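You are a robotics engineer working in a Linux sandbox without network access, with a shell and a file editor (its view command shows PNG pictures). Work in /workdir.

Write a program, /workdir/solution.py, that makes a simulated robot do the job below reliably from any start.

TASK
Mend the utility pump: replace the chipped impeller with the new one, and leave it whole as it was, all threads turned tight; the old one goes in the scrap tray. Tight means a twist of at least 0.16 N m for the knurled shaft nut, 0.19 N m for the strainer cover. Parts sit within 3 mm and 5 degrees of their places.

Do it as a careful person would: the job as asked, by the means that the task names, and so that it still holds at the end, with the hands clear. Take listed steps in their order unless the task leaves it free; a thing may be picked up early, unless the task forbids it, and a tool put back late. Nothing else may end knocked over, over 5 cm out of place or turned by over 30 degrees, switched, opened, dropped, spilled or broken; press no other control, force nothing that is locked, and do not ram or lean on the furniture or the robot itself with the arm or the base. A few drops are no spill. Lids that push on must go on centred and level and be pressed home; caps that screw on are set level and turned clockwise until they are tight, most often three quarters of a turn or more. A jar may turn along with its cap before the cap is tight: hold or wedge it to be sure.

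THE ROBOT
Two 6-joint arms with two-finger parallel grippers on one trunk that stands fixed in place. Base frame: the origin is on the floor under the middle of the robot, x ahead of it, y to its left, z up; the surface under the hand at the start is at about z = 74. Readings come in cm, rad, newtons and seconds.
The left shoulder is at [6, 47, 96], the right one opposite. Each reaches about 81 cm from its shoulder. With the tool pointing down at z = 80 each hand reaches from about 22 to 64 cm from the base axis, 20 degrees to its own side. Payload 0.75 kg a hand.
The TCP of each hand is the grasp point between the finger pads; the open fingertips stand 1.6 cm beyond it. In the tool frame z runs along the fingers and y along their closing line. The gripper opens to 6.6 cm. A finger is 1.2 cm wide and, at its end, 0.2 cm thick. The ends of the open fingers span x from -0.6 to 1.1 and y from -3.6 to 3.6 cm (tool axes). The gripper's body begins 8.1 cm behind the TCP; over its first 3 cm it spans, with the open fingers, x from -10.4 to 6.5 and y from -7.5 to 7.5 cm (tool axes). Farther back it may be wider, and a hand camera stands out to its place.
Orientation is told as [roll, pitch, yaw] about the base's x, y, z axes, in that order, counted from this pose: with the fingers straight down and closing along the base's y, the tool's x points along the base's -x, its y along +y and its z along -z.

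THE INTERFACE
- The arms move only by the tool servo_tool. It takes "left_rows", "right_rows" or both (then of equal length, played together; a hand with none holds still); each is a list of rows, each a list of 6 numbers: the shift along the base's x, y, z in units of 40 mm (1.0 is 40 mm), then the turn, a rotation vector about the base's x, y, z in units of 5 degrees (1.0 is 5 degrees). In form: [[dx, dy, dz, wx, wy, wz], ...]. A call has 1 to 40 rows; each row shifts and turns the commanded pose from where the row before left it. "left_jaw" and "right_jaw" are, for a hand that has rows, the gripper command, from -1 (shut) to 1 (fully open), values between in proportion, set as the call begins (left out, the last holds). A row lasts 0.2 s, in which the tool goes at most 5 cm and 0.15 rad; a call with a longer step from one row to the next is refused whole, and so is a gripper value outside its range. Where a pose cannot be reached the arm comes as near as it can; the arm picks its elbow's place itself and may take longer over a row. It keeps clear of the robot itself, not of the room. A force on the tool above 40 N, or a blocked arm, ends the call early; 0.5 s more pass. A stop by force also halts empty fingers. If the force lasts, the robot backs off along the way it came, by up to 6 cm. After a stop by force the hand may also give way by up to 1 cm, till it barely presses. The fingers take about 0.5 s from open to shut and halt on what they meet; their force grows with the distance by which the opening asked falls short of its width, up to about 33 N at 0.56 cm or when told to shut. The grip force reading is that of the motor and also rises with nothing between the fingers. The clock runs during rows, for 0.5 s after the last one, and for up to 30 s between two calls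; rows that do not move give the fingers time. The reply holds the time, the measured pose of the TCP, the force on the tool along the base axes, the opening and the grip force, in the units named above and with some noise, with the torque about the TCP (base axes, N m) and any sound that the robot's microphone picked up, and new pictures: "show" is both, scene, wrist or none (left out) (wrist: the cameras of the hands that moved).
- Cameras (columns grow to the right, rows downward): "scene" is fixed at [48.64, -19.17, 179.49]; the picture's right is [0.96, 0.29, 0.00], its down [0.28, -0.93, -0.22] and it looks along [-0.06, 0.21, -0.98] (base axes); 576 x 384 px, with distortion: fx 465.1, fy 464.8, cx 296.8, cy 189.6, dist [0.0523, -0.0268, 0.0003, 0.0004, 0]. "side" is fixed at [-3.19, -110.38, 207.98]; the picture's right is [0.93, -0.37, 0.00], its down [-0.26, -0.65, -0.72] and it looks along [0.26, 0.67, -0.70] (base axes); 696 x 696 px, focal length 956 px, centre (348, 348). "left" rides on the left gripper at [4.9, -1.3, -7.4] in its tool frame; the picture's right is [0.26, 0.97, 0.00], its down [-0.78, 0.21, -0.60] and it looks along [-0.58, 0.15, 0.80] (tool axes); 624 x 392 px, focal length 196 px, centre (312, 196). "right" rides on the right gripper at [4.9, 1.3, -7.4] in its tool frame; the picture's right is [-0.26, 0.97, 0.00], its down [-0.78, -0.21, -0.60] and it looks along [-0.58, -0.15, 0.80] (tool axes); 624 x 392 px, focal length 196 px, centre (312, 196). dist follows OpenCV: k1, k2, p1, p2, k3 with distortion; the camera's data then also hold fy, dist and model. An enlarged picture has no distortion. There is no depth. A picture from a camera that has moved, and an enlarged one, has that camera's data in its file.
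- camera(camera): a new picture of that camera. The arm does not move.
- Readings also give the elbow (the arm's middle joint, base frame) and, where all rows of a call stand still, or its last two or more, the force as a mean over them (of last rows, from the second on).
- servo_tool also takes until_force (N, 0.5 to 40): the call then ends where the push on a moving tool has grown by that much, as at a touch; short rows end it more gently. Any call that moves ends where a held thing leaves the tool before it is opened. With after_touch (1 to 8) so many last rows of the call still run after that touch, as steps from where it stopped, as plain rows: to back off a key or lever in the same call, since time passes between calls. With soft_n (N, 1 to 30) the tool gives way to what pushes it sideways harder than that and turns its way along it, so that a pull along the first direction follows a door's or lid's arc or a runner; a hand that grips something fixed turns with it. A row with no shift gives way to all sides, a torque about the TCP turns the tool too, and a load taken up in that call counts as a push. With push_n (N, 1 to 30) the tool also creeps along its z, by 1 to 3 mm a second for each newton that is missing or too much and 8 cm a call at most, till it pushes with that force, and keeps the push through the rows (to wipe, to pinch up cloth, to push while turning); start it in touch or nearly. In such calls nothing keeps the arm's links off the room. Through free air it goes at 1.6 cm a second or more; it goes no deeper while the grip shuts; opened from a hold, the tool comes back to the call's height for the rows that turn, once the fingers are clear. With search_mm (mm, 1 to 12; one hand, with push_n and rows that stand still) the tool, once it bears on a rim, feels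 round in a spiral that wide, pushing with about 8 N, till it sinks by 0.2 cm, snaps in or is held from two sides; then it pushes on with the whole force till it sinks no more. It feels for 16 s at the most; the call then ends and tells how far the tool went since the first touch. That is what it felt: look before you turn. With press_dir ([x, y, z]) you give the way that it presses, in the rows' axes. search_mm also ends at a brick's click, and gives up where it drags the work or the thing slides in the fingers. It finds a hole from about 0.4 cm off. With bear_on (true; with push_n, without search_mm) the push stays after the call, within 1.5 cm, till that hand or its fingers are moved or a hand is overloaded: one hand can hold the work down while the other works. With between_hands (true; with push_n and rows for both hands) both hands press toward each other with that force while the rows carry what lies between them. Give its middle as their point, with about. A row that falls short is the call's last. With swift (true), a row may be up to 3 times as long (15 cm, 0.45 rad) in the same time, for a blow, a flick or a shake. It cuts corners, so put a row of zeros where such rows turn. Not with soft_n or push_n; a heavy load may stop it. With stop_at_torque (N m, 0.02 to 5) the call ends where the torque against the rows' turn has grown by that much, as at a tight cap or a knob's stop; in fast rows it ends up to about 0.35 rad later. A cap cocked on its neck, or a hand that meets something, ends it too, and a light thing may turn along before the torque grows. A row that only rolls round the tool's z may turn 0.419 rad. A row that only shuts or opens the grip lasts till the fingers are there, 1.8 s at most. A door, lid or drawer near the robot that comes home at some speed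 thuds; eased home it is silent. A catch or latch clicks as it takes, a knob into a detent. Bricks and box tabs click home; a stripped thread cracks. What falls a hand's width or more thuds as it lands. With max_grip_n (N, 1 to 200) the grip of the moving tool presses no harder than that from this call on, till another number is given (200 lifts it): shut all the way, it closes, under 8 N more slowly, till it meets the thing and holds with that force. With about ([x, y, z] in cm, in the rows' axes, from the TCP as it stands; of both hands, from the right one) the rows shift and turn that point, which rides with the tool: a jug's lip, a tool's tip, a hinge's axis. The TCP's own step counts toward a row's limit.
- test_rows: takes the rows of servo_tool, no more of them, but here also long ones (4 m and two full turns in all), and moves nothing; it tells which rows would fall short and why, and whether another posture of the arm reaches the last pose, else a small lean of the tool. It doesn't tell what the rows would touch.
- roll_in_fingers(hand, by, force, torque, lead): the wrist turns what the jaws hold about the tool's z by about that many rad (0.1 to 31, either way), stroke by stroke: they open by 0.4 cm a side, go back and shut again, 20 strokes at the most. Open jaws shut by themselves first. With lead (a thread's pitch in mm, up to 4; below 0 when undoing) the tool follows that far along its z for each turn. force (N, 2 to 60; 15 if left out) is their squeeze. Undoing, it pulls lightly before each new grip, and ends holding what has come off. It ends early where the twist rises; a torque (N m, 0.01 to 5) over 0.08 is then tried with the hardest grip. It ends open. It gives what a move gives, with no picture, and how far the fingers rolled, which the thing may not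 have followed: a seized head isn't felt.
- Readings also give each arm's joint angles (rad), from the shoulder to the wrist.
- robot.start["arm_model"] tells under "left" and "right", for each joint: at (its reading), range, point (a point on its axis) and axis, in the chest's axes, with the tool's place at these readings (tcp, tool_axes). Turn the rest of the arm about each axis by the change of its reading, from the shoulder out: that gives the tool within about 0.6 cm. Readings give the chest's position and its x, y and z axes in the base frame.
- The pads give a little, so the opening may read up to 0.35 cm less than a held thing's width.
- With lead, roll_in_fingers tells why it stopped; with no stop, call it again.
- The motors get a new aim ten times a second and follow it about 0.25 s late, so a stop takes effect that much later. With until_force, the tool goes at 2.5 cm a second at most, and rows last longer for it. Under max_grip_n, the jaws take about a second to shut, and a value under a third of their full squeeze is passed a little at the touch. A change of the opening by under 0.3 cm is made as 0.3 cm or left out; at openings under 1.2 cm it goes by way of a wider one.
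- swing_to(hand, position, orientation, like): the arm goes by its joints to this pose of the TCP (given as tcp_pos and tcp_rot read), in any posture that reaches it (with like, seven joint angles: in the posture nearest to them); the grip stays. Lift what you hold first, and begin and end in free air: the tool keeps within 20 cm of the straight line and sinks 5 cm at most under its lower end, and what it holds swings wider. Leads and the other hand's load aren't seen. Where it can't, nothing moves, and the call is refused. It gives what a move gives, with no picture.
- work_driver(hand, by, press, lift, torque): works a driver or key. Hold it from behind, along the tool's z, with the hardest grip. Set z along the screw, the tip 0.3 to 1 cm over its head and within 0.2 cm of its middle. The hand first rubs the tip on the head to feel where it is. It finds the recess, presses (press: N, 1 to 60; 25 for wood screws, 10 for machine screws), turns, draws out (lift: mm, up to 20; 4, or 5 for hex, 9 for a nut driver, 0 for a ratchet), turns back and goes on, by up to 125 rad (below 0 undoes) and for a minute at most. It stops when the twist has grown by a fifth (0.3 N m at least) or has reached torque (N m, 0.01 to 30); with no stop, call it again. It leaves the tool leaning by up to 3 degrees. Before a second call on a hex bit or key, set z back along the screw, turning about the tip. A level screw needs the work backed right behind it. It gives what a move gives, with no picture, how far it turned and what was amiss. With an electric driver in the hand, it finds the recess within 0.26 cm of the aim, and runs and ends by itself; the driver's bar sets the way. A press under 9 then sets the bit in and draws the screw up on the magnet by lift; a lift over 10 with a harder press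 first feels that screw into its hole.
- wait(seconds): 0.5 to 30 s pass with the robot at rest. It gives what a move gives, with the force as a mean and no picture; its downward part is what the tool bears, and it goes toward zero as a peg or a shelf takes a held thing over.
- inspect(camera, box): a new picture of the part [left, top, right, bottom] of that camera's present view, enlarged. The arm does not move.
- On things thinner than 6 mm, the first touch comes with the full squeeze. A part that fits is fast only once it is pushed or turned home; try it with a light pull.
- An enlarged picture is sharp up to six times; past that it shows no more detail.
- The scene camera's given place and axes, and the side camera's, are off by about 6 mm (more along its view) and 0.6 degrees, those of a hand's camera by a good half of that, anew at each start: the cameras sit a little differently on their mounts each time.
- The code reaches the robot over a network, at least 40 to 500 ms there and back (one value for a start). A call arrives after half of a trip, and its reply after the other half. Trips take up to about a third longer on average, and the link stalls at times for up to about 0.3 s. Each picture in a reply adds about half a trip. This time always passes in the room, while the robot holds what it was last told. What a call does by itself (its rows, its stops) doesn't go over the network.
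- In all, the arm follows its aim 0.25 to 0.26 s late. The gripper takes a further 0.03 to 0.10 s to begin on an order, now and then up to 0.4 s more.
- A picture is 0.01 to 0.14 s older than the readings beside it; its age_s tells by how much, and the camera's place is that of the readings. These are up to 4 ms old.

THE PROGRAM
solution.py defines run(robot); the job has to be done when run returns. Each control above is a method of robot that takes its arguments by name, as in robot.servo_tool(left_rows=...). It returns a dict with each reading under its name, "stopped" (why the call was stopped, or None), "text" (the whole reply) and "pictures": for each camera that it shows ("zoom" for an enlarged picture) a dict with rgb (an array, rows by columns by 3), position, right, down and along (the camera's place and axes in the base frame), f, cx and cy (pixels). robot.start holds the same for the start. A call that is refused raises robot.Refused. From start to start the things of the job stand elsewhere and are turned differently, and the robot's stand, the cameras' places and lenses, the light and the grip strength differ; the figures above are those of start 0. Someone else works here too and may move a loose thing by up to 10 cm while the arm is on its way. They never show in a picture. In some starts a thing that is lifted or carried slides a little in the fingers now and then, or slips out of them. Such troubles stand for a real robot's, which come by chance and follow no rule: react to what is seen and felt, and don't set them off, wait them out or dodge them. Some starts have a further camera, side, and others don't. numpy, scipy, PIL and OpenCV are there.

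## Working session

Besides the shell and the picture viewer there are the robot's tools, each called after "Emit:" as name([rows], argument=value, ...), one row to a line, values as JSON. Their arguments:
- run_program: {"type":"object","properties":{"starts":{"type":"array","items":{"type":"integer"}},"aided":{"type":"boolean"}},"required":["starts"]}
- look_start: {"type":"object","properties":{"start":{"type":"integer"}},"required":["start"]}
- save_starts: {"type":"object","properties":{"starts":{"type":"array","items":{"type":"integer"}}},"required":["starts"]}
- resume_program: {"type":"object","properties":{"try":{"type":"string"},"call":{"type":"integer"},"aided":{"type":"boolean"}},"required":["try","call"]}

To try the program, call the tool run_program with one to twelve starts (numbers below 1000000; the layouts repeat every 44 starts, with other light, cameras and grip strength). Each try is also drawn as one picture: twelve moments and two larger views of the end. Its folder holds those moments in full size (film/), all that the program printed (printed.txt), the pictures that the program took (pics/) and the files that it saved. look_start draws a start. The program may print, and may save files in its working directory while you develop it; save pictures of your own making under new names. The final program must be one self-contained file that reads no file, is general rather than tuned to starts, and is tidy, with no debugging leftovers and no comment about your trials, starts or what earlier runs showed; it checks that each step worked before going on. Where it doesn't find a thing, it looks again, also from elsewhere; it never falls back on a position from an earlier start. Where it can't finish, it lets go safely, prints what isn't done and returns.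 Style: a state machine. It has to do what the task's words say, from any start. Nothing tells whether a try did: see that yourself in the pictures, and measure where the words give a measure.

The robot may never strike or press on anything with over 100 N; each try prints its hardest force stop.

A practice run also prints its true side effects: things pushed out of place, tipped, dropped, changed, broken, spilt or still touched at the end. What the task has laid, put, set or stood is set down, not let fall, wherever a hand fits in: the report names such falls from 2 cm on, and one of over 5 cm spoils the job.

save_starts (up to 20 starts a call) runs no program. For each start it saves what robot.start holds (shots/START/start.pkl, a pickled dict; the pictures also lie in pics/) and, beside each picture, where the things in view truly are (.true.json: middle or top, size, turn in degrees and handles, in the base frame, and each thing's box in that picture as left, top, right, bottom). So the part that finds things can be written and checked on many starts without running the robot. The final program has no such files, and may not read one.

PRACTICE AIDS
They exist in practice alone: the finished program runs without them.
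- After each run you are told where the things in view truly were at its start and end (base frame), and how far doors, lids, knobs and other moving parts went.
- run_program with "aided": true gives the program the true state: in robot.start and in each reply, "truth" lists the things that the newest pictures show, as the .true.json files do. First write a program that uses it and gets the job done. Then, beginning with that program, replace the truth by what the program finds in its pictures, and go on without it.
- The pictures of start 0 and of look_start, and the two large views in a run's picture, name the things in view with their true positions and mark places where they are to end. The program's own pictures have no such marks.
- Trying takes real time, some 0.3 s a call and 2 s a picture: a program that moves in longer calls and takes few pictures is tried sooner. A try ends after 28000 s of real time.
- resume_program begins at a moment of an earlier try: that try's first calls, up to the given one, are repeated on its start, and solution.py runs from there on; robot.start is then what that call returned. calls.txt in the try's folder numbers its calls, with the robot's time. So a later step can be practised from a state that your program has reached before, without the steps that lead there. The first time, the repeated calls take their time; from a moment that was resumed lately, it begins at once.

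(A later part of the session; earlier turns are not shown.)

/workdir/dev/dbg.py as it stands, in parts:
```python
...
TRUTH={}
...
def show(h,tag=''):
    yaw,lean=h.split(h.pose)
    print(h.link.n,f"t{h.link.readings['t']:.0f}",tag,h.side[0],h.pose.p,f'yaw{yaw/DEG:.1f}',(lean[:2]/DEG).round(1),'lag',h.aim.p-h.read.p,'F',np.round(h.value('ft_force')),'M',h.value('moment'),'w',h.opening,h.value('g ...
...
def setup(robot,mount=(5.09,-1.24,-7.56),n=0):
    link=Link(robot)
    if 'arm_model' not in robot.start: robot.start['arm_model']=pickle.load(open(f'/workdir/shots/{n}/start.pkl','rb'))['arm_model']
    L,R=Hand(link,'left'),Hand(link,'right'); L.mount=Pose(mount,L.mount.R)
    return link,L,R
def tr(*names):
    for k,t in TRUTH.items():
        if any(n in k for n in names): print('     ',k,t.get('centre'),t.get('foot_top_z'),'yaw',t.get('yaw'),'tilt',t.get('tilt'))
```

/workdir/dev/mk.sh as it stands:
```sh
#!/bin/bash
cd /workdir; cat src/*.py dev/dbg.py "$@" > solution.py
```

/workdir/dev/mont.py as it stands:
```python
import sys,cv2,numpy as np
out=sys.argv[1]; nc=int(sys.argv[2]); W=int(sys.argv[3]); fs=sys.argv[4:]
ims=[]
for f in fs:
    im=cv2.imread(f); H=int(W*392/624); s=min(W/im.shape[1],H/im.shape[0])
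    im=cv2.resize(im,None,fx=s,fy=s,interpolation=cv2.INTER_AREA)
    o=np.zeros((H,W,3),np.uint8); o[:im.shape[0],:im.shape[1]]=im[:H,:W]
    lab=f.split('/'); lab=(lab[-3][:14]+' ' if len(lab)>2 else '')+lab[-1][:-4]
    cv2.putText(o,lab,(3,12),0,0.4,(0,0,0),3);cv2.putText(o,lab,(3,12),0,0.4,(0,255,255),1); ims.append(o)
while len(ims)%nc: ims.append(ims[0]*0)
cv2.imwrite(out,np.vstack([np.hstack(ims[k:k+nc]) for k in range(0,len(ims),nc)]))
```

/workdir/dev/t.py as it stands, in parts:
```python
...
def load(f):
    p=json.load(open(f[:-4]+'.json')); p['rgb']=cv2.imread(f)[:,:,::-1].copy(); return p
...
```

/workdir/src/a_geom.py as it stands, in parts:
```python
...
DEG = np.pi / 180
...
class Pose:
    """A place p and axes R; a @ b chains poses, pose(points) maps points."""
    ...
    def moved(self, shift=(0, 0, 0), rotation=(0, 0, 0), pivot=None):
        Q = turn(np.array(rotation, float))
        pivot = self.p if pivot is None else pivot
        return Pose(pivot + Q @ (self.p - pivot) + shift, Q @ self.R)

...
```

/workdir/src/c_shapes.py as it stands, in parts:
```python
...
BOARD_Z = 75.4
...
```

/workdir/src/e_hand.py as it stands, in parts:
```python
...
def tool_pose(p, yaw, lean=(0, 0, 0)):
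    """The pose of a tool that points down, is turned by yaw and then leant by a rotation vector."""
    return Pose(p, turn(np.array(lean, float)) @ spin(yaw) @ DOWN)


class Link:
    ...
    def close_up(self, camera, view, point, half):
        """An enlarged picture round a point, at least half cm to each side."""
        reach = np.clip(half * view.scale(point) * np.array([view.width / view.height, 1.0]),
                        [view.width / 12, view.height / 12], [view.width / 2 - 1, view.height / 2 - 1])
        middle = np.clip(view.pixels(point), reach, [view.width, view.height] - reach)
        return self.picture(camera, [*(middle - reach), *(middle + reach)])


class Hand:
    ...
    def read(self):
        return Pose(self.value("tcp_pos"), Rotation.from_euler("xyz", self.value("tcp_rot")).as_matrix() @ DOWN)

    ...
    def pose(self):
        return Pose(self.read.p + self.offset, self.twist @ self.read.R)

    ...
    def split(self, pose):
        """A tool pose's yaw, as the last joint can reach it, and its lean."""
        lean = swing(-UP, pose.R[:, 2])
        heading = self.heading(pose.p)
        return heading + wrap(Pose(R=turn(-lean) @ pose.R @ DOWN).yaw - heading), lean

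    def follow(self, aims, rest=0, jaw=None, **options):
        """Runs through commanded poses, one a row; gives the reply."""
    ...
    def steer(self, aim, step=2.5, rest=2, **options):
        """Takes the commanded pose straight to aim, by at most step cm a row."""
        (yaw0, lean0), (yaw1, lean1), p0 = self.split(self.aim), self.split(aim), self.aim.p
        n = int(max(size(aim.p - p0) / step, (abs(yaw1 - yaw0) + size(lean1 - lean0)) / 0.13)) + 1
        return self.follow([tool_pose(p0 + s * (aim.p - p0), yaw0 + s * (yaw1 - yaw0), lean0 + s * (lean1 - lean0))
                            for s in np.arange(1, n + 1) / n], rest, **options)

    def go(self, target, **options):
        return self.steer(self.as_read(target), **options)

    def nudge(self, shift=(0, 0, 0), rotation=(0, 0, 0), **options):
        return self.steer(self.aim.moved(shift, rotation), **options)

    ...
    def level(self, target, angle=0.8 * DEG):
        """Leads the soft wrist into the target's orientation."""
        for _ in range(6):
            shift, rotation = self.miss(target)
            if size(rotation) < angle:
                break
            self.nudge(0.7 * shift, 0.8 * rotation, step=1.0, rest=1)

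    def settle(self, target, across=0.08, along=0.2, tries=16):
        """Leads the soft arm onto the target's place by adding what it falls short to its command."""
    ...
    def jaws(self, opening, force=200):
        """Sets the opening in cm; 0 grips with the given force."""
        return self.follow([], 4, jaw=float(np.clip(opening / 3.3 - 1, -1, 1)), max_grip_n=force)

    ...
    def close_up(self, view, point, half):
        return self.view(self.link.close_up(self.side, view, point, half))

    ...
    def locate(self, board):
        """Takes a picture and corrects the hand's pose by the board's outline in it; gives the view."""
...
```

```bash
cd /workdir; cut -c1-150 runs/014_start0/printed.txt
```

```text
11 t452 over l [38.42  9.98 91.64] yaw-28.8 [-0.4 -0.3] lag [-0.36  0.15 -0.7 ] F [ 1. -1.  3.] M [0.06, 0.12, -0.02] w 6.59 0.0 
27 t469 set l [38.49  9.99 89.91] yaw-29.3 [-0.8 -0.7] lag [ 0.02  0.64 -0.57] F [  7. -10.   6.] M [0.22, 0.09, 0.07] w 6.29 0.0 
30 t471 grip l [38.38  9.9  89.94] yaw-29.1 [-1.  -0.6] lag [ 0.13  0.65 -0.58] F [-0. -1.  2.] M [-0.27, 0.01, 0.01] w 5.51 18.5 
      chipped impeller [38.5, 10.0, 88.9] [88.2, 89.6] yaw -89.0 tilt 0
33 t472 roll l [38.38  9.87 89.93] yaw-25.7 [-0.8 -0.6] lag [ 0.13  0.66 -0.58] F [ 4. -6.  4.] M [0.11, 0.13, -0.2] w 5.51 18.7 
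      chipped impeller [38.5, 10.0, 88.9] [88.2, 89.6] yaw -86.0 tilt 0
      utility pump [40.0, 10.0, 83.0] [75.4, 90.5] yaw -89.0 tilt 0
34 t473 roll l [38.34  9.87 89.93] yaw-22.1 [-0.8 -0.5] lag [ 0.17  0.66 -0.58] F [ 0. -2.  2.] M [0.0, -0.11, -0.38] w 5.48 18.7 
      chipped impeller [38.5, 10.0, 88.9] [88.2, 89.6] yaw -83.0 tilt 0
      utility pump [40.0, 10.0, 83.0] [75.4, 90.5] yaw -89.0 tilt 0
35 t475 roll l [38.29  9.85 89.91] yaw-17.6 [-0.6 -0.6] lag [ 0.22  0.68 -0.56] F [ 2. -5.  3.] M [0.04, 0.22, -0.35] w 5.4 18.8 
      chipped impeller [38.5, 10.0, 88.9] [88.2, 89.5] yaw -83.0 tilt 0
      utility pump [40.0, 10.0, 83.0] [75.4, 90.5] yaw -89.0 tilt 0
36 t476 roll l [38.28  9.87 89.91] yaw-28.5 [-0.7 -0.6] lag [ 0.23  0.66 -0.56] F [-1. -2.  1.] M [0.08, -0.13, 0.21] w 5.37 17.5 
      chipped impeller [38.5, 10.0, 88.9] [88.2, 89.6] yaw -94.0 tilt 0
      utility pump [40.0, 10.0, 83.0] [75.4, 90.5] yaw -89.0 tilt 0
37 t477 roll l [38.15  9.96 89.92] yaw-32.1 [-0.5 -0.2] lag [ 0.36  0.57 -0.57] F [-3. -0.  3.] M [-0.01, -0.08, 0.59] w 5.4 19.1 
      chipped impeller [38.5, 10.0, 88.9] [88.2, 89.5] yaw -94.0 tilt 0
      utility pump [40.0, 10.0, 83.0] [75.4, 90.5] yaw -89.0 tilt 0
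38 t478 roll l [38.04 10.1  89.89] yaw-36.3 [-0.3  0.4] lag [ 0.47  0.43 -0.54] F [-2. -2.  2.] M [-0.02, -0.05, 0.32] w 5.4 19.2 
      chipped impeller [38.5, 10.0, 88.9] [88.2, 89.6] yaw -94.0 tilt 0
      utility pump [40.0, 10.0, 83.0] [75.4, 90.5] yaw -89.0 tilt 0
39 t479 roll l [38.04 10.28 89.91] yaw-40.6 [0.1 0.5] lag [ 0.47  0.25 -0.56] F [-3.  0.  6.] M [0.09, 0.23, 0.23] w 5.22 18.8 
      chipped impeller [38.5, 10.0, 88.9] [88.2, 89.6] yaw -95.0 tilt 0
      utility pump [40.0, 10.0, 83.0] [75.4, 90.5] yaw -89.0 tilt 0
40 t480 roll l [37.96 10.17 89.85] yaw-29.7 [0.  0.5] lag [ 0.55  0.36 -0.5 ] F [ 0. -2.  8.] M [0.03, 0.2, -0.24] w 5.22 18.1 
      chipped impeller [38.5, 10.0, 88.9] [88.2, 89.6] yaw -84.0 tilt 0
      utility pump [40.0, 10.0, 83.0] [75.4, 90.5] yaw -89.0 tilt 0
41 t483 lift l [37.94 10.17 90.62] yaw-29.6 [0.5 0.9] lag [0.57 0.36 0.73] F [-3. -0. -5.] M [-0.13, -0.09, -0.01] w 5.22 17.8 
      chipped impeller [38.5, 10.0, 89.6] [88.8, 90.3] yaw -84.0 tilt 1
42 t486 lift l [38.37 10.51 93.29] yaw-28.9 [1.1 1. ] lag [0.14 0.02 1.06] F [ 1. -1. -5.] M [-0.1, -0.03, 0.03] w 5.18 17.5 
      chipped impeller [39.0, 10.3, 92.3] [91.5, 93.1] yaw -84.0 tilt 2
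51 t493 over (0, 0) 0 l [38.42  9.98 92.61] yaw-29.1 [-0.4  0.5] lag [-0.51 -0.02 -0.39] F [ 2. -2.  3.] M [0.07, 0.07, -0.06] w 5.18 17.7 
      chipped impeller [39.0, 9.7, 91.6] [90.9, 92.3] yaw -84.0 tilt 1
52 t495 down l [38.24 10.07 92.09] yaw-29.1 [-0.2  0.6] lag [0. 0. 0.] F [-4.  6. -2.] M [-0.09, -0.01, -0.04] w 5.0 17.7 stopped in row 6 (left hand)
      chipped impeller [39.1, 9.7, 91.0] [89.2, 92.9] yaw -89.0 tilt 18
53 t496 push l [38.28 10.02 92.08] yaw-29.1 [-0.3  0.5] lag [-0.04  0.05 -0.59] F [-2.  4.  3.] M [0.04, 0.17, -0.07] w 5.0 18.4 
      chipped impeller [39.2, 9.6, 91.0] [89.2, 92.8] yaw -89.0 tilt 18
65 t512 over (0.15, 0) 0 l [38.7  10.04 92.71] yaw-28.8 [-0.1  0.2] lag [ 0.4  -0.01 -0.43] F [-8.  9. -1.] M [-0.11, -0.02, 0.06] w 5.0 17.3 
      chipped impeller [39.6, 9.6, 91.7] [89.8, 93.5] yaw -89.0 tilt 18
66 t515 down l [39.07  9.77 91.27] yaw-29.0 [-0.4 -0.6] lag [0. 0. 0.] F [ 3. -4. -0.] M [-0.16, -0.05, 0.09] w 4.51 19.1 stopped in row 12 (left hand
      chipped impeller [40.7, 9.0, 90.1] [87.3, 92.9] yaw -99.0 tilt 36
67 t516 push l [38.74  9.62 91.19] yaw-29.2 [-0.3 -0.1] lag [0. 0. 0.] F [-2. -0.  2.] M [0.0, 0.03, 0.04] w 0.74 15.1 stopped in row 3 (left hand): t
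      chipped impeller [53.7, -4.1, 74.7] [74.0, 75.3] yaw -19.0 tilt 0
76 t527 over (0, 0.3) 0 l [38.51 10.36 92.75] yaw-29.0 [-0.5 -0.4] lag [ 0.02  0.03 -0.08] F [ 4. -6.  1.] M [0.06, 0.07, -0.07] w 0.0 26.0 
      chipped impeller [53.7, -4.1, 74.7] [74.0, 75.3] yaw -19.0 tilt 0
77 t529 down l [38.53 10.36 92.23] yaw-29.0 [-0.7 -0.7] lag [0. 0. 0.] F [-1.  2. -0.] M [-0.16, -0.03, 0.02] w 0.0 25.6 stopped in row 8 (left hand):
      chipped impeller [53.7, -4.1, 74.7] [74.0, 75.3] yaw -19.0 tilt 0
78 t531 push l [38.58 10.31 92.23] yaw-29.0 [-0.8 -0.9] lag [-0.05  0.05 -0.6 ] F [ 5. -5.  7.] M [0.12, 0.23, 0.04] w 0.0 25.4 
      chipped impeller [53.7, -4.1, 74.7] [74.0, 75.3] yaw -19.0 tilt 0
84 t540 over (-0.3, 0) 0 l [38.19 10.01 92.75] yaw-28.8 [-0.4 -0.6] lag [-0.23 -0.18 -0.62] F [ 2. -0.  3.] M [0.09, 0.07, -0.06] w 0.0 26.1 
      chipped impeller [53.7, -4.1, 74.7] [74.0, 75.3] yaw -19.0 tilt 0
85 t542 down l [38.19  9.97 92.23] yaw-28.8 [-0.4 -0.7] lag [0. 0. 0.] F [ 1. -1.  2.] M [0.08, -0.04, -0.01] w 0.0 25.7 stopped in row 5 (left hand):
      chipped impeller [53.7, -4.1, 74.7] [74.0, 75.3] yaw -19.0 tilt 0
86 t543 push l [38.29  9.88 92.24] yaw-28.8 [-0.8 -0.9] lag [-0.1   0.09 -0.61] F [ 3. -3.  8.] M [0.19, 0.12, -0.02] w 0.0 26.1 
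      chipped impeller [53.7, -4.1, 74.7] [74.0, 75.3] yaw -19.0 tilt 0
92 t552 over (0, 0) 6 l [38.47 10.04 92.83] yaw-23.0 [0.1 0.1] lag [ 0.07  0.2  -0.34] F [ 2. -2.  3.] M [0.03, 0.1, -0.09] w 0.0 25.4 
      chipped impeller [53.7, -4.1, 74.7] [74.0, 75.3] yaw -19.0 tilt 0
93 t554 down l [38.44 10.11 92.24] yaw-22.9 [0.1 0.1] lag [0. 0. 0.] F [-4.  4. -2.] M [-0.07, -0.01, 0.06] w 0.0 25.6 stopped in row 7 (left hand): t
      chipped impeller [53.7, -4.1, 74.7] [74.0, 75.3] yaw -19.0 tilt 0
94 t556 push l [38.49 10.08 92.23] yaw-22.6 [0.1 0. ] lag [-0.05  0.03 -0.59] F [ 0. -1.  4.] M [0.11, 0.16, -0.09] w 0.0 25.4 
      chipped impeller [53.7, -4.1, 74.7] [74.0, 75.3] yaw -19.0 tilt 0
100 t565 over (0, 0) -12 l [38.5   9.97 92.88] yaw-40.7 [-0.3  0.1] lag [-0.05  0.2  -0.51] F [ 1. -1.  4.] M [0.03, 0.11, 0.15] w 0.0 25.5 
      chipped impeller [53.7, -4.1, 74.7] [74.0, 75.3] yaw -19.0 tilt 0
101 t567 down l [38.44 10.08 92.2 ] yaw-40.7 [-0.1  0.2] lag [0. 0. 0.] F [-4.  3. -2.] M [-0.14, -0.01, 0.07] w 0.0 25.9 stopped in row 7 (left hand)
      chipped impeller [53.7, -4.1, 74.7] [74.0, 75.3] yaw -19.0 tilt 0
102 t569 push l [38.44 10.09 92.19] yaw-40.7 [-0.1  0.2] lag [ 0.   -0.01 -0.59] F [ 4. -6.  7.] M [0.14, 0.17, 0.05] w 0.0 26.2 
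      chipped impeller [53.7, -4.1, 74.7] [74.0, 75.3] yaw -19.0 tilt 0
108 t578 over (0.0, -0.45) 0 l [38.54  9.5  92.77] yaw-29.0 [-0.1 -0.4] lag [-0.39 -0.23 -0.61] F [0. 0. 3.] M [0.06, 0.1, -0.1] w 0.0 25.6 
      chipped impeller [53.7, -4.1, 74.7] [74.0, 75.3] yaw -19.0 tilt 0
109 t580 down l [38.47  9.58 92.21] yaw-29.2 [ 0.1 -0.2] lag [0. 0. 0.] F [-1.  1.  0.] M [-0.14, -0.03, -0.07] w 0.0 25.2 stopped in row 6 (left hand
      chipped impeller [53.7, -4.1, 74.7] [74.0, 75.3] yaw -19.0 tilt 0
110 t581 push l [38.5   9.56 92.2 ] yaw-29.2 [ 0.  -0.4] lag [-0.03  0.02 -0.59] F [ 3. -2.  6.] M [0.15, 0.24, -0.08] w 0.0 26.1 
      chipped impeller [53.7, -4.1, 74.7] [74.0, 75.3] yaw -19.0 tilt 0
113 t587  l [39.94  0.92 95.97] yaw-29.9 [ 0.8 -0.3] lag [ 0.67 -4.87 -0.64] F [-7. 11. -2.] M [-0.09, -0.01, -0.11] w 0.0 26.0 
```

```bash
cd /workdir; d=runs/014_start0/pics; ls $d | grep png; python dev/mont.py m.png 3 520 $(ls $d/*zoom.png)
```

```text
333_zoom.png
336_left.png
339_left.png
344_left.png
362_left.png
363_zoom.png
365_left.png
366_zoom.png
377_left.png
378_zoom.png
380_left.png
391_left.png
407_left.png
417_left.png
427_left.png
434_left.png
443_left.png
451_left.png
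```

View /workdir/m.png

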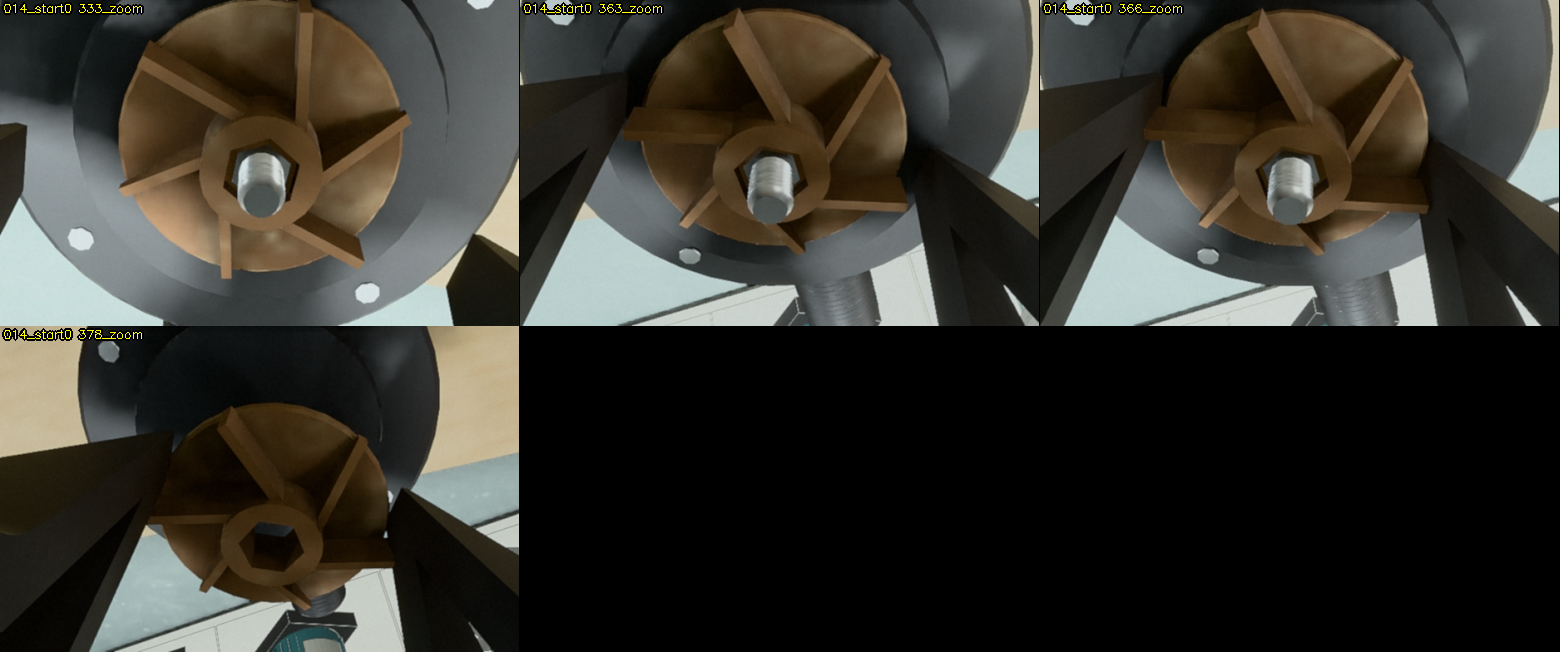

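```bash
cd /workdir
cat > dev/e11.py <<'EOF'
@dev
def run(robot):
    link,h,R=setup(robot)
    board=Pose([36.5,10,BOARD_Z]); ax=np.array([38.5,10,0]); at=lambda z,yaw,d=(0,0): tool_pose([ax[0]+d[0],ax[1]+d[1],z],yaw)
    y0=-28*DEG
    h.nudge([0,0,4]); h.go(at(98,y0)); h.locate(board); h.go(at(94,y0)); h.level(at(94,y0)); h.locate(board)
    h.settle(at(91.6,y0)); v=h.locate(board); show(h,'over'); h.jaws(6.3); h.settle(at(89.95,y0),0.1,0.15); show(h,'set')
    h.jaws(0); show(h,'grip'); tr('chipped'); v=h.locate(board); h.close_up(v,np.r_[ax[:2],89],3.2)
    h.nudge([0,0,2],step=0.25); show(h,'lift'); tr('chipped'); h.nudge([0,0,3],step=0.5); show(h,'lift'); tr('chipped')
    v=h.locate(board); h.close_up(v,np.r_[ax[:2],91],4)
    for d,dy in (((0,0),0),((0.12,0),0),((0,0.2),0),((-0.2,0),0),((0,0),5),((0,0),-10),((0.0,-0.3),0)):
        T=at(94,y0+dy*DEG,d); h.go(T); h.level(T); h.locate(board); h.settle(at(92.7,y0+dy*DEG,d)); show(h,f'over {d} {dy}'); tr('chipped')
        h.nudge([0,0,-3.6],step=0.2,until_force=6); show(h,'down'); tr('chipped')
        h.nudge([0,0,-0.6],step=0.2); show(h,'push'); tr('chipped')
        if h.pose.p[2]>90.4:
            r=h.follow([],3,push_n=8,search_mm=3); show(h,'search'); print(r['text'][:400]); tr('chipped'); h.aim=h.read
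        if h.opening<5.3: break
        h.nudge([0,0,94.8-h.pose.p[2]],step=0.4)
EOF
dev/mk.sh dev/e11.py
```

```text
(no output)
```

Emit:
resume_program(try="012_start0", call=286, aided=true)

```text
start 0: the program ran to its end; ended at 501 s after 40 calls; force stops 0; side effects: utility pump is still touched; picture: runs/015_start0/film.png
truly, at the start (base frame, cm): new impeller middle [31.0, -2.5, 76.9], turned -90.0 degrees; strainer cover middle [38.5, 10.0, 90.3], turned -90.0 degrees; scrap tray inside top [63.9, -21.5, 74.4], turned -91.0 degrees; utility pump middle [40.0, 10.0, 83.0], turned -90.0 degrees; pump repair board middle [36.5, 10.0, 75.5], turned -90.0 degrees; leaflet middle [65.4, 8.5, 87.3], turned -80.0 degrees
truly, at the end (base frame, cm): new impeller middle [31.0, -2.5, 76.9], turned -90.0 degrees; knurled shaft nut middle [30.4, 18.7, 76.0], turned 141.0 degrees; strainer cover middle [34.5, 26.2, 78.5], turned -166.0 degrees; chipped impeller middle [38.5, 9.9, 89.0], turned -93.0 degrees; scrap tray inside top [63.9, -21.5, 74.4], turned -91.0 degrees; utility pump middle [40.0, 9.9, 83.0], turned -90.0 degrees; pump repair board middle [36.5, 10.0, 75.5], turned -90.0 degrees; leaflet middle [65.4, 8.5, 87.3], turned -80.0 degrees; scrap tray middle [63.9, -21.5, 75.3], turned -91.0 degrees
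11 t452 over l [38.44  9.95 91.67] yaw-27.3 [-0.6 -0.1] lag [-0.36  0.09 -0.7 ] F [ 0. -1.  3.] M [0.12, 0.04, 0.0] w 6.59 0.0 
19 t461 set l [38.41  9.96 89.86] yaw-27.4 [-0.3  0.3] lag [ 0.28  0.24 -0.45] F [-8.  8.  2.] M [0.03, -0.05, 0.15] w 6.29 0.0 
20 t463 grip l [38.4   9.94 89.86] yaw-27.4 [-0.4  0.3] lag [ 0.29  0.26 -0.45] F [-6.  5.  3.] M [0.11, -0.18, 0.21] w 5.48 32.7 
      chipped impeller [38.5, 10.0, 88.9] [88.2, 89.6] yaw -89.0 tilt 0
23 t466 lift l [38.31 10.04 90.02] yaw-27.5 [0.8 1.3] lag [0.37 0.1  1.43] F [ -8.   5. -14.] M [-0.19, -0.24, 0.14] w 5.44 32.0 
      chipped impeller [38.5, 10.1, 88.9] [88.2, 89.7] yaw -90.0 tilt 1
24 t468 lift l [38.04 10.38 91.46] yaw-27.5 [2.6 3.1] lag [ 0.64 -0.24  2.99] F [ -8.   8. -24.] M [-0.29, -0.17, 0.1] w 5.4 30.7 
      chipped impeller [38.2, 10.4, 90.2] [89.5, 91.0] yaw -93.0 tilt 1
37 t480 over (0, 0) 0 l [38.49 10.07 92.58] yaw-28.0 [-0.3 -0. ] lag [ 0.06 -0.48 -0.22] F [-7. 10. -1.] M [-0.04, -0.11, -0.11] w 0.0 24.4 
      chipped impeller [38.5, 9.9, 89.0] [88.3, 89.7] yaw -93.0 tilt 1
38 t482 down l [38.61  9.95 92.19] yaw-28.0 [-0.4 -0.1] lag [0. 0. 0.] F [-3.  5. -2.] M [-0.15, 0.0, -0.06] w 0.0 24.4 stopped in row 6 (left hand): the force on the tool changed by as much as was asked; the commanded pose now lies on the row's line, as far along as the tool got
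      chipped impeller [38.5, 9.9, 89.0] [88.3, 89.7] yaw -93.0 tilt 1
39 t484 push l [38.66  9.78 92.16] yaw-27.9 [-0.8 -0.5] lag [-0.05  0.17 -0.57] F [0. 2. 3.] M [0.06, 0.18, -0.1] w 0.0 24.5 
      chipped impeller [38.5, 9.9, 89.0] [88.3, 89.7] yaw -93.0 tilt 1
40 t501 search l [38.55  9.86 92.23] yaw-28.0 [-2.  -1.9] lag [ 0.06  0.09 -0.64] F [ 9. -8.  8.] M [-0.23, -0.01, 0.15] w 0.0 24.5 
t: 500.9
left_tcp_pos: [38.48, 9.15, 92.04]
left_tcp_rot: [0.016, -0.096, -0.533]
left_ft_force: [9.4, -8.0, 7.8]
left_mean force: [-1.57, 2.25, 10.72]
left_moment: [-0.23, -0.01, 0.15]
left_gripper_width: 0.0
left_grip_force: 24.5
left_joint angles: [0.881, 0.483, 0.0, 1.351, -0.051, 1.222, 0.365]
left_elbow: [18.19, 32.2, 119.78]
right_tcp_pos: [24.78, -35.25, 105.65]
right_tcp_rot: [0.017, -0.0
      chipped impeller [38.5, 9.9, 89.0] [88.3, 89.7] yaw -93.0 tilt 1
```

```bash
cd /workdir; cut -c1-450 runs/015_start0/printed.txt | sed 's/stopped in row \([0-9]*\).*/STOP\1/'
```

```text
11 t452 over l [38.44  9.95 91.67] yaw-27.3 [-0.6 -0.1] lag [-0.36  0.09 -0.7 ] F [ 0. -1.  3.] M [0.12, 0.04, 0.0] w 6.59 0.0 
19 t461 set l [38.41  9.96 89.86] yaw-27.4 [-0.3  0.3] lag [ 0.28  0.24 -0.45] F [-8.  8.  2.] M [0.03, -0.05, 0.15] w 6.29 0.0 
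20 t463 grip l [38.4   9.94 89.86] yaw-27.4 [-0.4  0.3] lag [ 0.29  0.26 -0.45] F [-6.  5.  3.] M [0.11, -0.18, 0.21] w 5.48 32.7 
      chipped impeller [38.5, 10.0, 88.9] [88.2, 89.6] yaw -89.0 tilt 0
23 t466 lift l [38.31 10.04 90.02] yaw-27.5 [0.8 1.3] lag [0.37 0.1  1.43] F [ -8.   5. -14.] M [-0.19, -0.24, 0.14] w 5.44 32.0 
      chipped impeller [38.5, 10.1, 88.9] [88.2, 89.7] yaw -90.0 tilt 1
24 t468 lift l [38.04 10.38 91.46] yaw-27.5 [2.6 3.1] lag [ 0.64 -0.24  2.99] F [ -8.   8. -24.] M [-0.29, -0.17, 0.1] w 5.4 30.7 
      chipped impeller [38.2, 10.4, 90.2] [89.5, 91.0] yaw -93.0 tilt 1
37 t480 over (0, 0) 0 l [38.49 10.07 92.58] yaw-28.0 [-0.3 -0. ] lag [ 0.06 -0.48 -0.22] F [-7. 10. -1.] M [-0.04, -0.11, -0.11] w 0.0 24.4 
      chipped impeller [38.5, 9.9, 89.0] [88.3, 89.7] yaw -93.0 tilt 1
38 t482 down l [38.61  9.95 92.19] yaw-28.0 [-0.4 -0.1] lag [0. 0. 0.] F [-3.  5. -2.] M [-0.15, 0.0, -0.06] w 0.0 24.4 STOP6
      chipped impeller [38.5, 9.9, 89.0] [88.3, 89.7] yaw -93.0 tilt 1
39 t484 push l [38.66  9.78 92.16] yaw-27.9 [-0.8 -0.5] lag [-0.05  0.17 -0.57] F [0. 2. 3.] M [0.06, 0.18, -0.1] w 0.0 24.5 
      chipped impeller [38.5, 9.9, 89.0] [88.3, 89.7] yaw -93.0 tilt 1
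40 t501 search l [38.55  9.86 92.23] yaw-28.0 [-2.  -1.9] lag [ 0.06  0.09 -0.64] F [ 9. -8.  8.] M [-0.23, -0.01, 0.15] w 0.0 24.5 
t: 500.9
left_tcp_pos: [38.48, 9.15, 92.04]
left_tcp_rot: [0.016, -0.096, -0.533]
left_ft_force: [9.4, -8.0, 7.8]
left_mean force: [-1.57, 2.25, 10.72]
left_moment: [-0.23, -0.01, 0.15]
left_gripper_width: 0.0
left_grip_force: 24.5
left_joint angles: [0.881, 0.483, 0.0, 1.351, -0.051, 1.222, 0.365]
left_elbow: [18.19, 32.2, 119.78]
right_tcp_pos: [24.78, -35.25, 105.65]
right_tcp_rot: [0.017, -0.0
      chipped impeller [38.5, 9.9, 89.0] [88.3, 89.7] yaw -93.0 tilt 1
```

```bash
cd /workdir; d=runs/015_start0/pics; ls $d | grep png; python dev/mont.py m.png 2 780 $(ls $d/*zoom.png | tail -2); python - <<'EOF'
import pickle
L=pickle.load(open('/workdir/runs/015_start0/log.pkl','rb'))
for e in L[18:30]:
    print(e['n'],e['name'],e['stopped'],e['r']['left_gripper_width'],[(t['name'][:7],t.get('centre'),t.get('yaw'),t.get('tilt')) for t in e['r'].get('truth',[]) if t['name'][:4] in('chip','util')], [l for l in e['r']['text'].split('\n') if 'sound' in l or 'heard' in l])
EOF
```

```text
333_zoom.png
336_left.png
338_left.png
344_left.png
354_left.png
355_zoom.png
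359_left.png
360_zoom.png
364_left.png
19 servo_tool None 6.29 [('chipped', [38.5, 10.0, 88.9], -89.0, 0), ('utility', [40.0, 10.0, 83.0], -89.0, 0)] []
20 servo_tool None 5.48 [('chipped', [38.5, 10.0, 88.9], -89.0, 0), ('utility', [40.0, 10.0, 83.0], -89.0, 0)] []
21 camera None 5.48 [('chipped', [38.5, 10.0, 88.9], -89.0, 0), ('utility', [40.0, 10.0, 83.0], -89.0, 0)] []
22 inspect None 5.48 [('chipped', [38.5, 10.0, 88.9], -89.0, 0), ('utility', [40.0, 10.0, 83.0], -89.0, 0)] []
23 servo_tool None 5.44 [('chipped', [38.5, 10.1, 88.9], -90.0, 1), ('utility', [40.0, 10.1, 83.0], -89.0, 0)] []
24 servo_tool None 5.4 [('chipped', [38.2, 10.4, 90.2], -93.0, 1), ('utility', [39.8, 10.2, 84.2], -91.0, 2)] []
25 camera None 5.4 [('chipped', [38.2, 10.4, 90.2], -93.0, 1), ('utility', [39.8, 10.2, 84.2], -91.0, 2)] []
26 inspect None 5.4 [('chipped', [38.2, 10.4, 90.2], -93.0, 1), ('utility', [39.8, 10.2, 84.2], -91.0, 2)] []
27 servo_tool None 5.37 [('chipped', [38.3, 10.4, 90.2], -93.0, 1), ('utility', [39.9, 10.1, 84.1], -92.0, 2)] []
28 servo_tool stopped in row 3 (left hand): the held thing left the tool; the commanded pose is now the measured one 0.0 [('chipped', [38.5, 9.9, 89.0], -93.0, 1), ('utility', [40.0, 9.9, 83.0], -90.0, 0)] []
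29 servo_tool None 0.0 [('chipped', [38.5, 9.9, 89.0], -93.0, 1), ('utility', [40.0, 9.9, 83.0], -90.0, 0)] []
30 camera None 0.0 [('chipped', [38.5, 9.9, 89.0], -93.0, 1), ('utility', [40.0, 9.9, 83.0], -90.0, 0)] []
```

View /workdir/m.png

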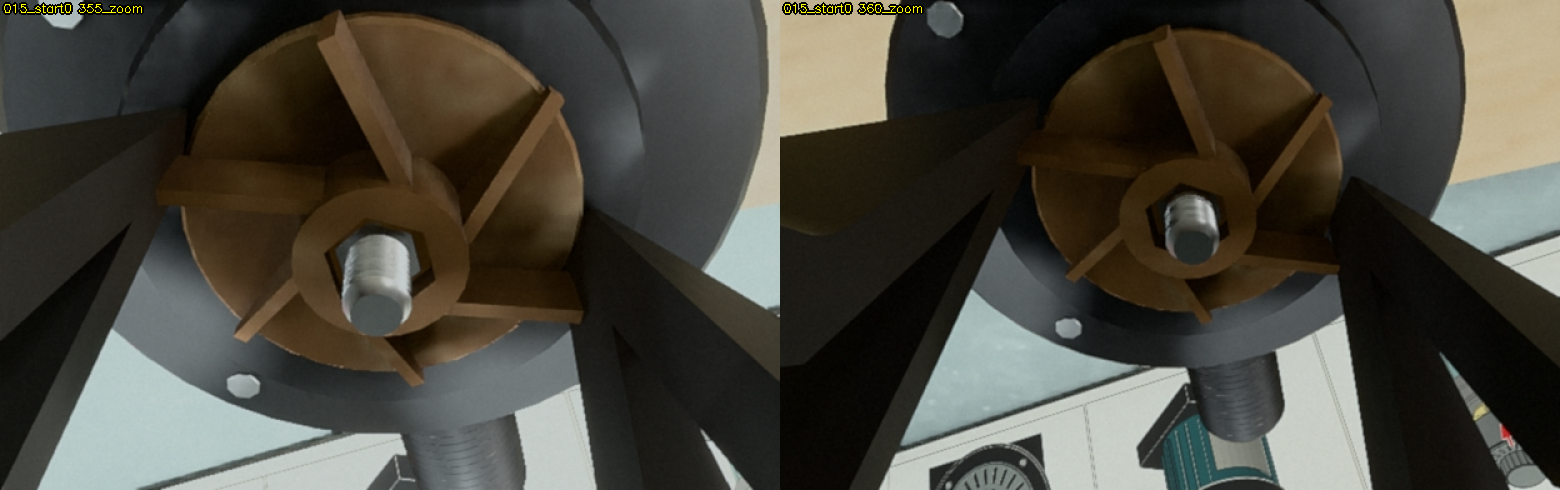

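```bash
cd /workdir; python - <<'EOF'
import pickle
L=pickle.load(open('/workdir/runs/015_start0/log.pkl','rb'))
for i in (18,22,23,27,39):
    e=L[i]; print(e['n'],[t for t in e['r'].get('truth',[]) if t['name'][:4] in('chip','util')])
EOF
cat > dev/e12.py <<'EOF'
@dev
def run(robot):
    link,h,R=setup(robot)
    h.offset=np.array([38.41,9.96,89.86])-h.read.p; h.aim=h.read.moved([0.28,0.24,-0.45])
    def rep(tag):
        c=TRUTH['chipped impeller']; p=TRUTH['utility pump']; show(h,f"{tag} [imp {c['centre']} {c['yaw']} {c['tilt']} pump {p['centre']} {p['yaw']}]")
    home=h.aim
    for force,mode in ((200,'plain'),(12,'plain'),(200,'wiggle'),(200,'soft'),(12,'wiggle'),(200,'plain')):
        print(force,mode); h.jaws(0,force); h.follow([],4); rep('grip')
        for i in range(4):
            if mode=='plain': h.nudge([0,0,0.45],step=0.25,rest=1)
            elif mode=='soft': h.nudge([0,0,0.45],step=0.25,rest=1,soft_n=2)
            else: h.follow([h.aim.moved([0,0,0.45*(k+1)/8],[0,0,2.5*DEG*np.sin((k+1)*np.pi/4)]) for k in range(8)],1)
            rep('up')
            if h.pose.p[2]>90.4: break
        h.steer(home,step=0.25); h.jaws(6.3); rep('back')
EOF
dev/mk.sh dev/e12.py
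```

```text
19 [{'name': 'chipped impeller', 'centre': [38.5, 10.0, 88.9], 'size': [5.4, 5.6, 1.4], 'yaw': -89.0, 'tilt': 0, 'foot_top_z': [88.2, 89.5]}, {'name': 'utility pump', 'centre': [40.0, 10.0, 83.0], 'size': [11.2, 14.2, 15.2], 'yaw': -89.0, 'tilt': 0, 'foot_top_z': [75.4, 90.5]}]
23 [{'name': 'chipped impeller', 'centre': [38.5, 10.1, 88.9], 'size': [5.4, 5.6, 1.4], 'yaw': -90.0, 'tilt': 1, 'foot_top_z': [88.2, 89.7]}, {'name': 'utility pump', 'centre': [40.0, 10.1, 83.0], 'size': [11.2, 14.2, 15.2], 'yaw': -89.0, 'tilt': 0, 'foot_top_z': [75.4, 90.6]}]
24 [{'name': 'chipped impeller', 'centre': [38.2, 10.4, 90.2], 'size': [5.4, 5.6, 1.4], 'yaw': -93.0, 'tilt': 1, 'foot_top_z': [89.5, 91.0]}, {'name': 'utility pump', 'centre': [39.8, 10.2, 84.2], 'size': [11.2, 14.2, 15.2], 'yaw': -91.0, 'tilt': 2, 'foot_top_z': [76.3, 92.1]}]
28 [{'name': 'chipped impeller', 'centre': [38.5, 9.9, 89.0], 'size': [5.4, 5.6, 1.4], 'yaw': -93.0, 'tilt': 1, 'foot_top_z': [88.3, 89.7]}, {'name': 'utility pump', 'centre': [40.0, 9.9, 83.0], 'size': [11.2, 14.2, 15.2], 'yaw': -90.0, 'tilt': 0, 'foot_top_z': [75.4, 90.5]}]
40 [{'name': 'chipped impeller', 'centre': [38.5, 9.9, 89.0], 'size': [5.4, 5.6, 1.4], 'yaw': -93.0, 'tilt': 1, 'foot_top_z': [88.3, 89.7]}, {'name': 'utility pump', 'centre': [40.0, 9.9, 83.0], 'size': [11.2, 14.2, 15.2], 'yaw': -90.0, 'tilt': 0, 'foot_top_z': [75.4, 90.5]}]
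```

Emit:
resume_program(try="015_start0", call=305, aided=true)

```text
start 0: the program ran to its end; ended at 540 s after 45 calls; force stops 0; side effects: none; picture: runs/016_start0/film.png
truly, at the start (base frame, cm): new impeller middle [31.0, -2.5, 76.9], turned -90.0 degrees; strainer cover middle [38.5, 10.0, 90.3], turned -90.0 degrees; scrap tray inside top [63.9, -21.5, 74.4], turned -91.0 degrees; utility pump middle [40.0, 10.0, 83.0], turned -90.0 degrees; pump repair board middle [36.5, 10.0, 75.5], turned -90.0 degrees; leaflet middle [65.4, 8.5, 87.3], turned -80.0 degrees
truly, at the end (base frame, cm): new impeller middle [31.0, -2.5, 76.9], turned -90.0 degrees; knurled shaft nut middle [30.4, 18.8, 76.0], turned 141.0 degrees; strainer cover middle [34.6, 26.2, 78.5], turned -166.0 degrees; chipped impeller middle [38.4, 10.1, 88.9], turned -95.0 degrees; scrap tray inside top [63.9, -21.5, 74.4], turned -91.0 degrees; utility pump middle [39.9, 10.1, 83.0], turned -90.0 degrees; pump repair board middle [36.5, 10.0, 75.5], turned -90.0 degrees; leaflet middle [65.4, 8.5, 87.3], turned -80.0 degrees; scrap tray middle [63.9, -21.5, 75.3], turned -91.0 degrees
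509 up [imp [38.4, 10.1, 89.1] -95.0 0 pump [39.9, 10.1, 83.0] -90.0] l [38.67  9.85 90.31] yaw-30.1 [-0.4 -3. ] lag [0.02 0.35 0.  ] F [-4.  2. -2.] M [-0.26, -0.16, 0.08] w 5.4 32.5 
29 t510 up [imp [38.4, 10.1, 89.2] -96.0 0 pump [39.9, 10.1, 83.0] -90.0] l [38.66  9.86 90.41] yaw-30.1 [-0.3 -2.9] lag [0.03 0.34 0.35] F [-4.  4. -9.] M [-0.24, -0.3, 0.16] w 5.37 32.0 
31 t514 back [imp [38.4, 10.1, 88.9] -94.0 0 pump [39.9, 10.1, 83.0] -90.0] l [38.7   9.86 90.03] yaw-30.2 [-0.7 -3.3] lag [-0.01  0.34 -0.62] F [ 0. -1.  3.] M [0.07, 0.1, 0.09] w 6.29 0.0 
12 wiggle
33 t517 grip [imp [38.4, 10.1, 88.9] -95.0 0 pump [39.9, 10.1, 83.0] -90.0] l [38.65  9.87 89.99] yaw-30.1 [-0.6 -3.2] lag [ 0.04  0.33 -0.58] F [ 1. -3.  6.] M [0.22, 0.06, 0.15] w 5.44 9.7 
34 t519 up [imp [38.4, 10.1, 89.0] -95.0 0 pump [39.9, 10.1, 83.0] -90.0] l [38.59  9.91 90.12] yaw-30.3 [-0.4 -2.7] lag [ 0.1   0.29 -0.26] F [-8.  7. -1.] M [-0.07, -0.09, -0.12] w 5.44 9.9 
35 t522 up [imp [38.4, 10.1, 89.0] -94.0 0 pump [39.9, 10.1, 83.0] -90.0] l [38.53  9.96 90.15] yaw-30.3 [-0.3 -2.5] lag [0.16 0.24 0.16] F [ 1. -2. -2.] M [-0.15, 0.05, -0.09] w 5.44 10.6 
36 t524 up [imp [38.4, 10.1, 89.1] -95.0 0 pump [39.9, 10.1, 83.0] -90.0] l [38.37 10.01 90.27] yaw-30.5 [ 0.2 -2.2] lag [0.32 0.19 0.49] F [-3.  3. -4.] M [-0.08, -0.07, -0.09] w 5.4 11.7 
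37 t527 up [imp [38.4, 10.1, 89.4] -95.0 0 pump [39.9, 10.1, 83.0] -90.0] l [38.37  9.98 90.63] yaw-30.4 [ 0.6 -1.7] lag [0.32 0.22 0.58] F [-2.  0. -5.] M [-0.19, 0.02, -0.06] w 5.4 11.5 
39 t531 back [imp [38.4, 10.1, 88.9] -94.0 0 pump [39.9, 10.1, 83.0] -90.0] l [38.78  9.82 90.23] yaw-30.0 [-0.8 -3.3] lag [-0.09  0.38 -0.82] F [-0. -1.  3.] M [0.05, 0.14, 0.13] w 6.29 0.1 
200 plain
41 t534 grip [imp [38.4, 10.1, 88.9] -94.0 0 pump [39.9, 10.1, 83.0] -90.0] l [38.77  9.82 90.21] yaw-30.1 [-0.7 -3.3] lag [-0.08  0.38 -0.8 ] F [-2.  0.  3.] M [-0.12, 0.05, 0.1] w 5.4 33.5 
42 t535 up [imp [38.4, 10.1, 88.9] -94.0 0 pump [39.9, 10.1, 83.0] -90.0] l [38.76  9.83 90.25] yaw-30.1 [-0.6 -3.2] lag [-0.07  0.37 -0.39] F [-4.  4. -3.] M [-0.28, -0.1, 0.05] w 5.4 33.3 
43 t536 up [imp [38.4, 10.1, 89.1] -95.0 0 pump [39.9, 10.1, 83.0] -90.0] l [38.76  9.83 90.48] yaw-30.1 [-0.4 -3.1] lag [-0.07  0.37 -0.17] F [-3.  2. -4.] M [-0.27, -0.12, 0.06] w 5.4 32.6 
45 t540 back [imp [38.4, 10.1, 88.9] -95.0 0 pump [39.9, 10.1, 83.0] -90.0] l [38.73  9.94 90.11] yaw-30.2 [-0.5 -3. ] lag [-0.04  0.26 -0.7 ] F [-1.  1.  2.] M [-0.03, -0.09, 0.03] w 6.29 0.0
```

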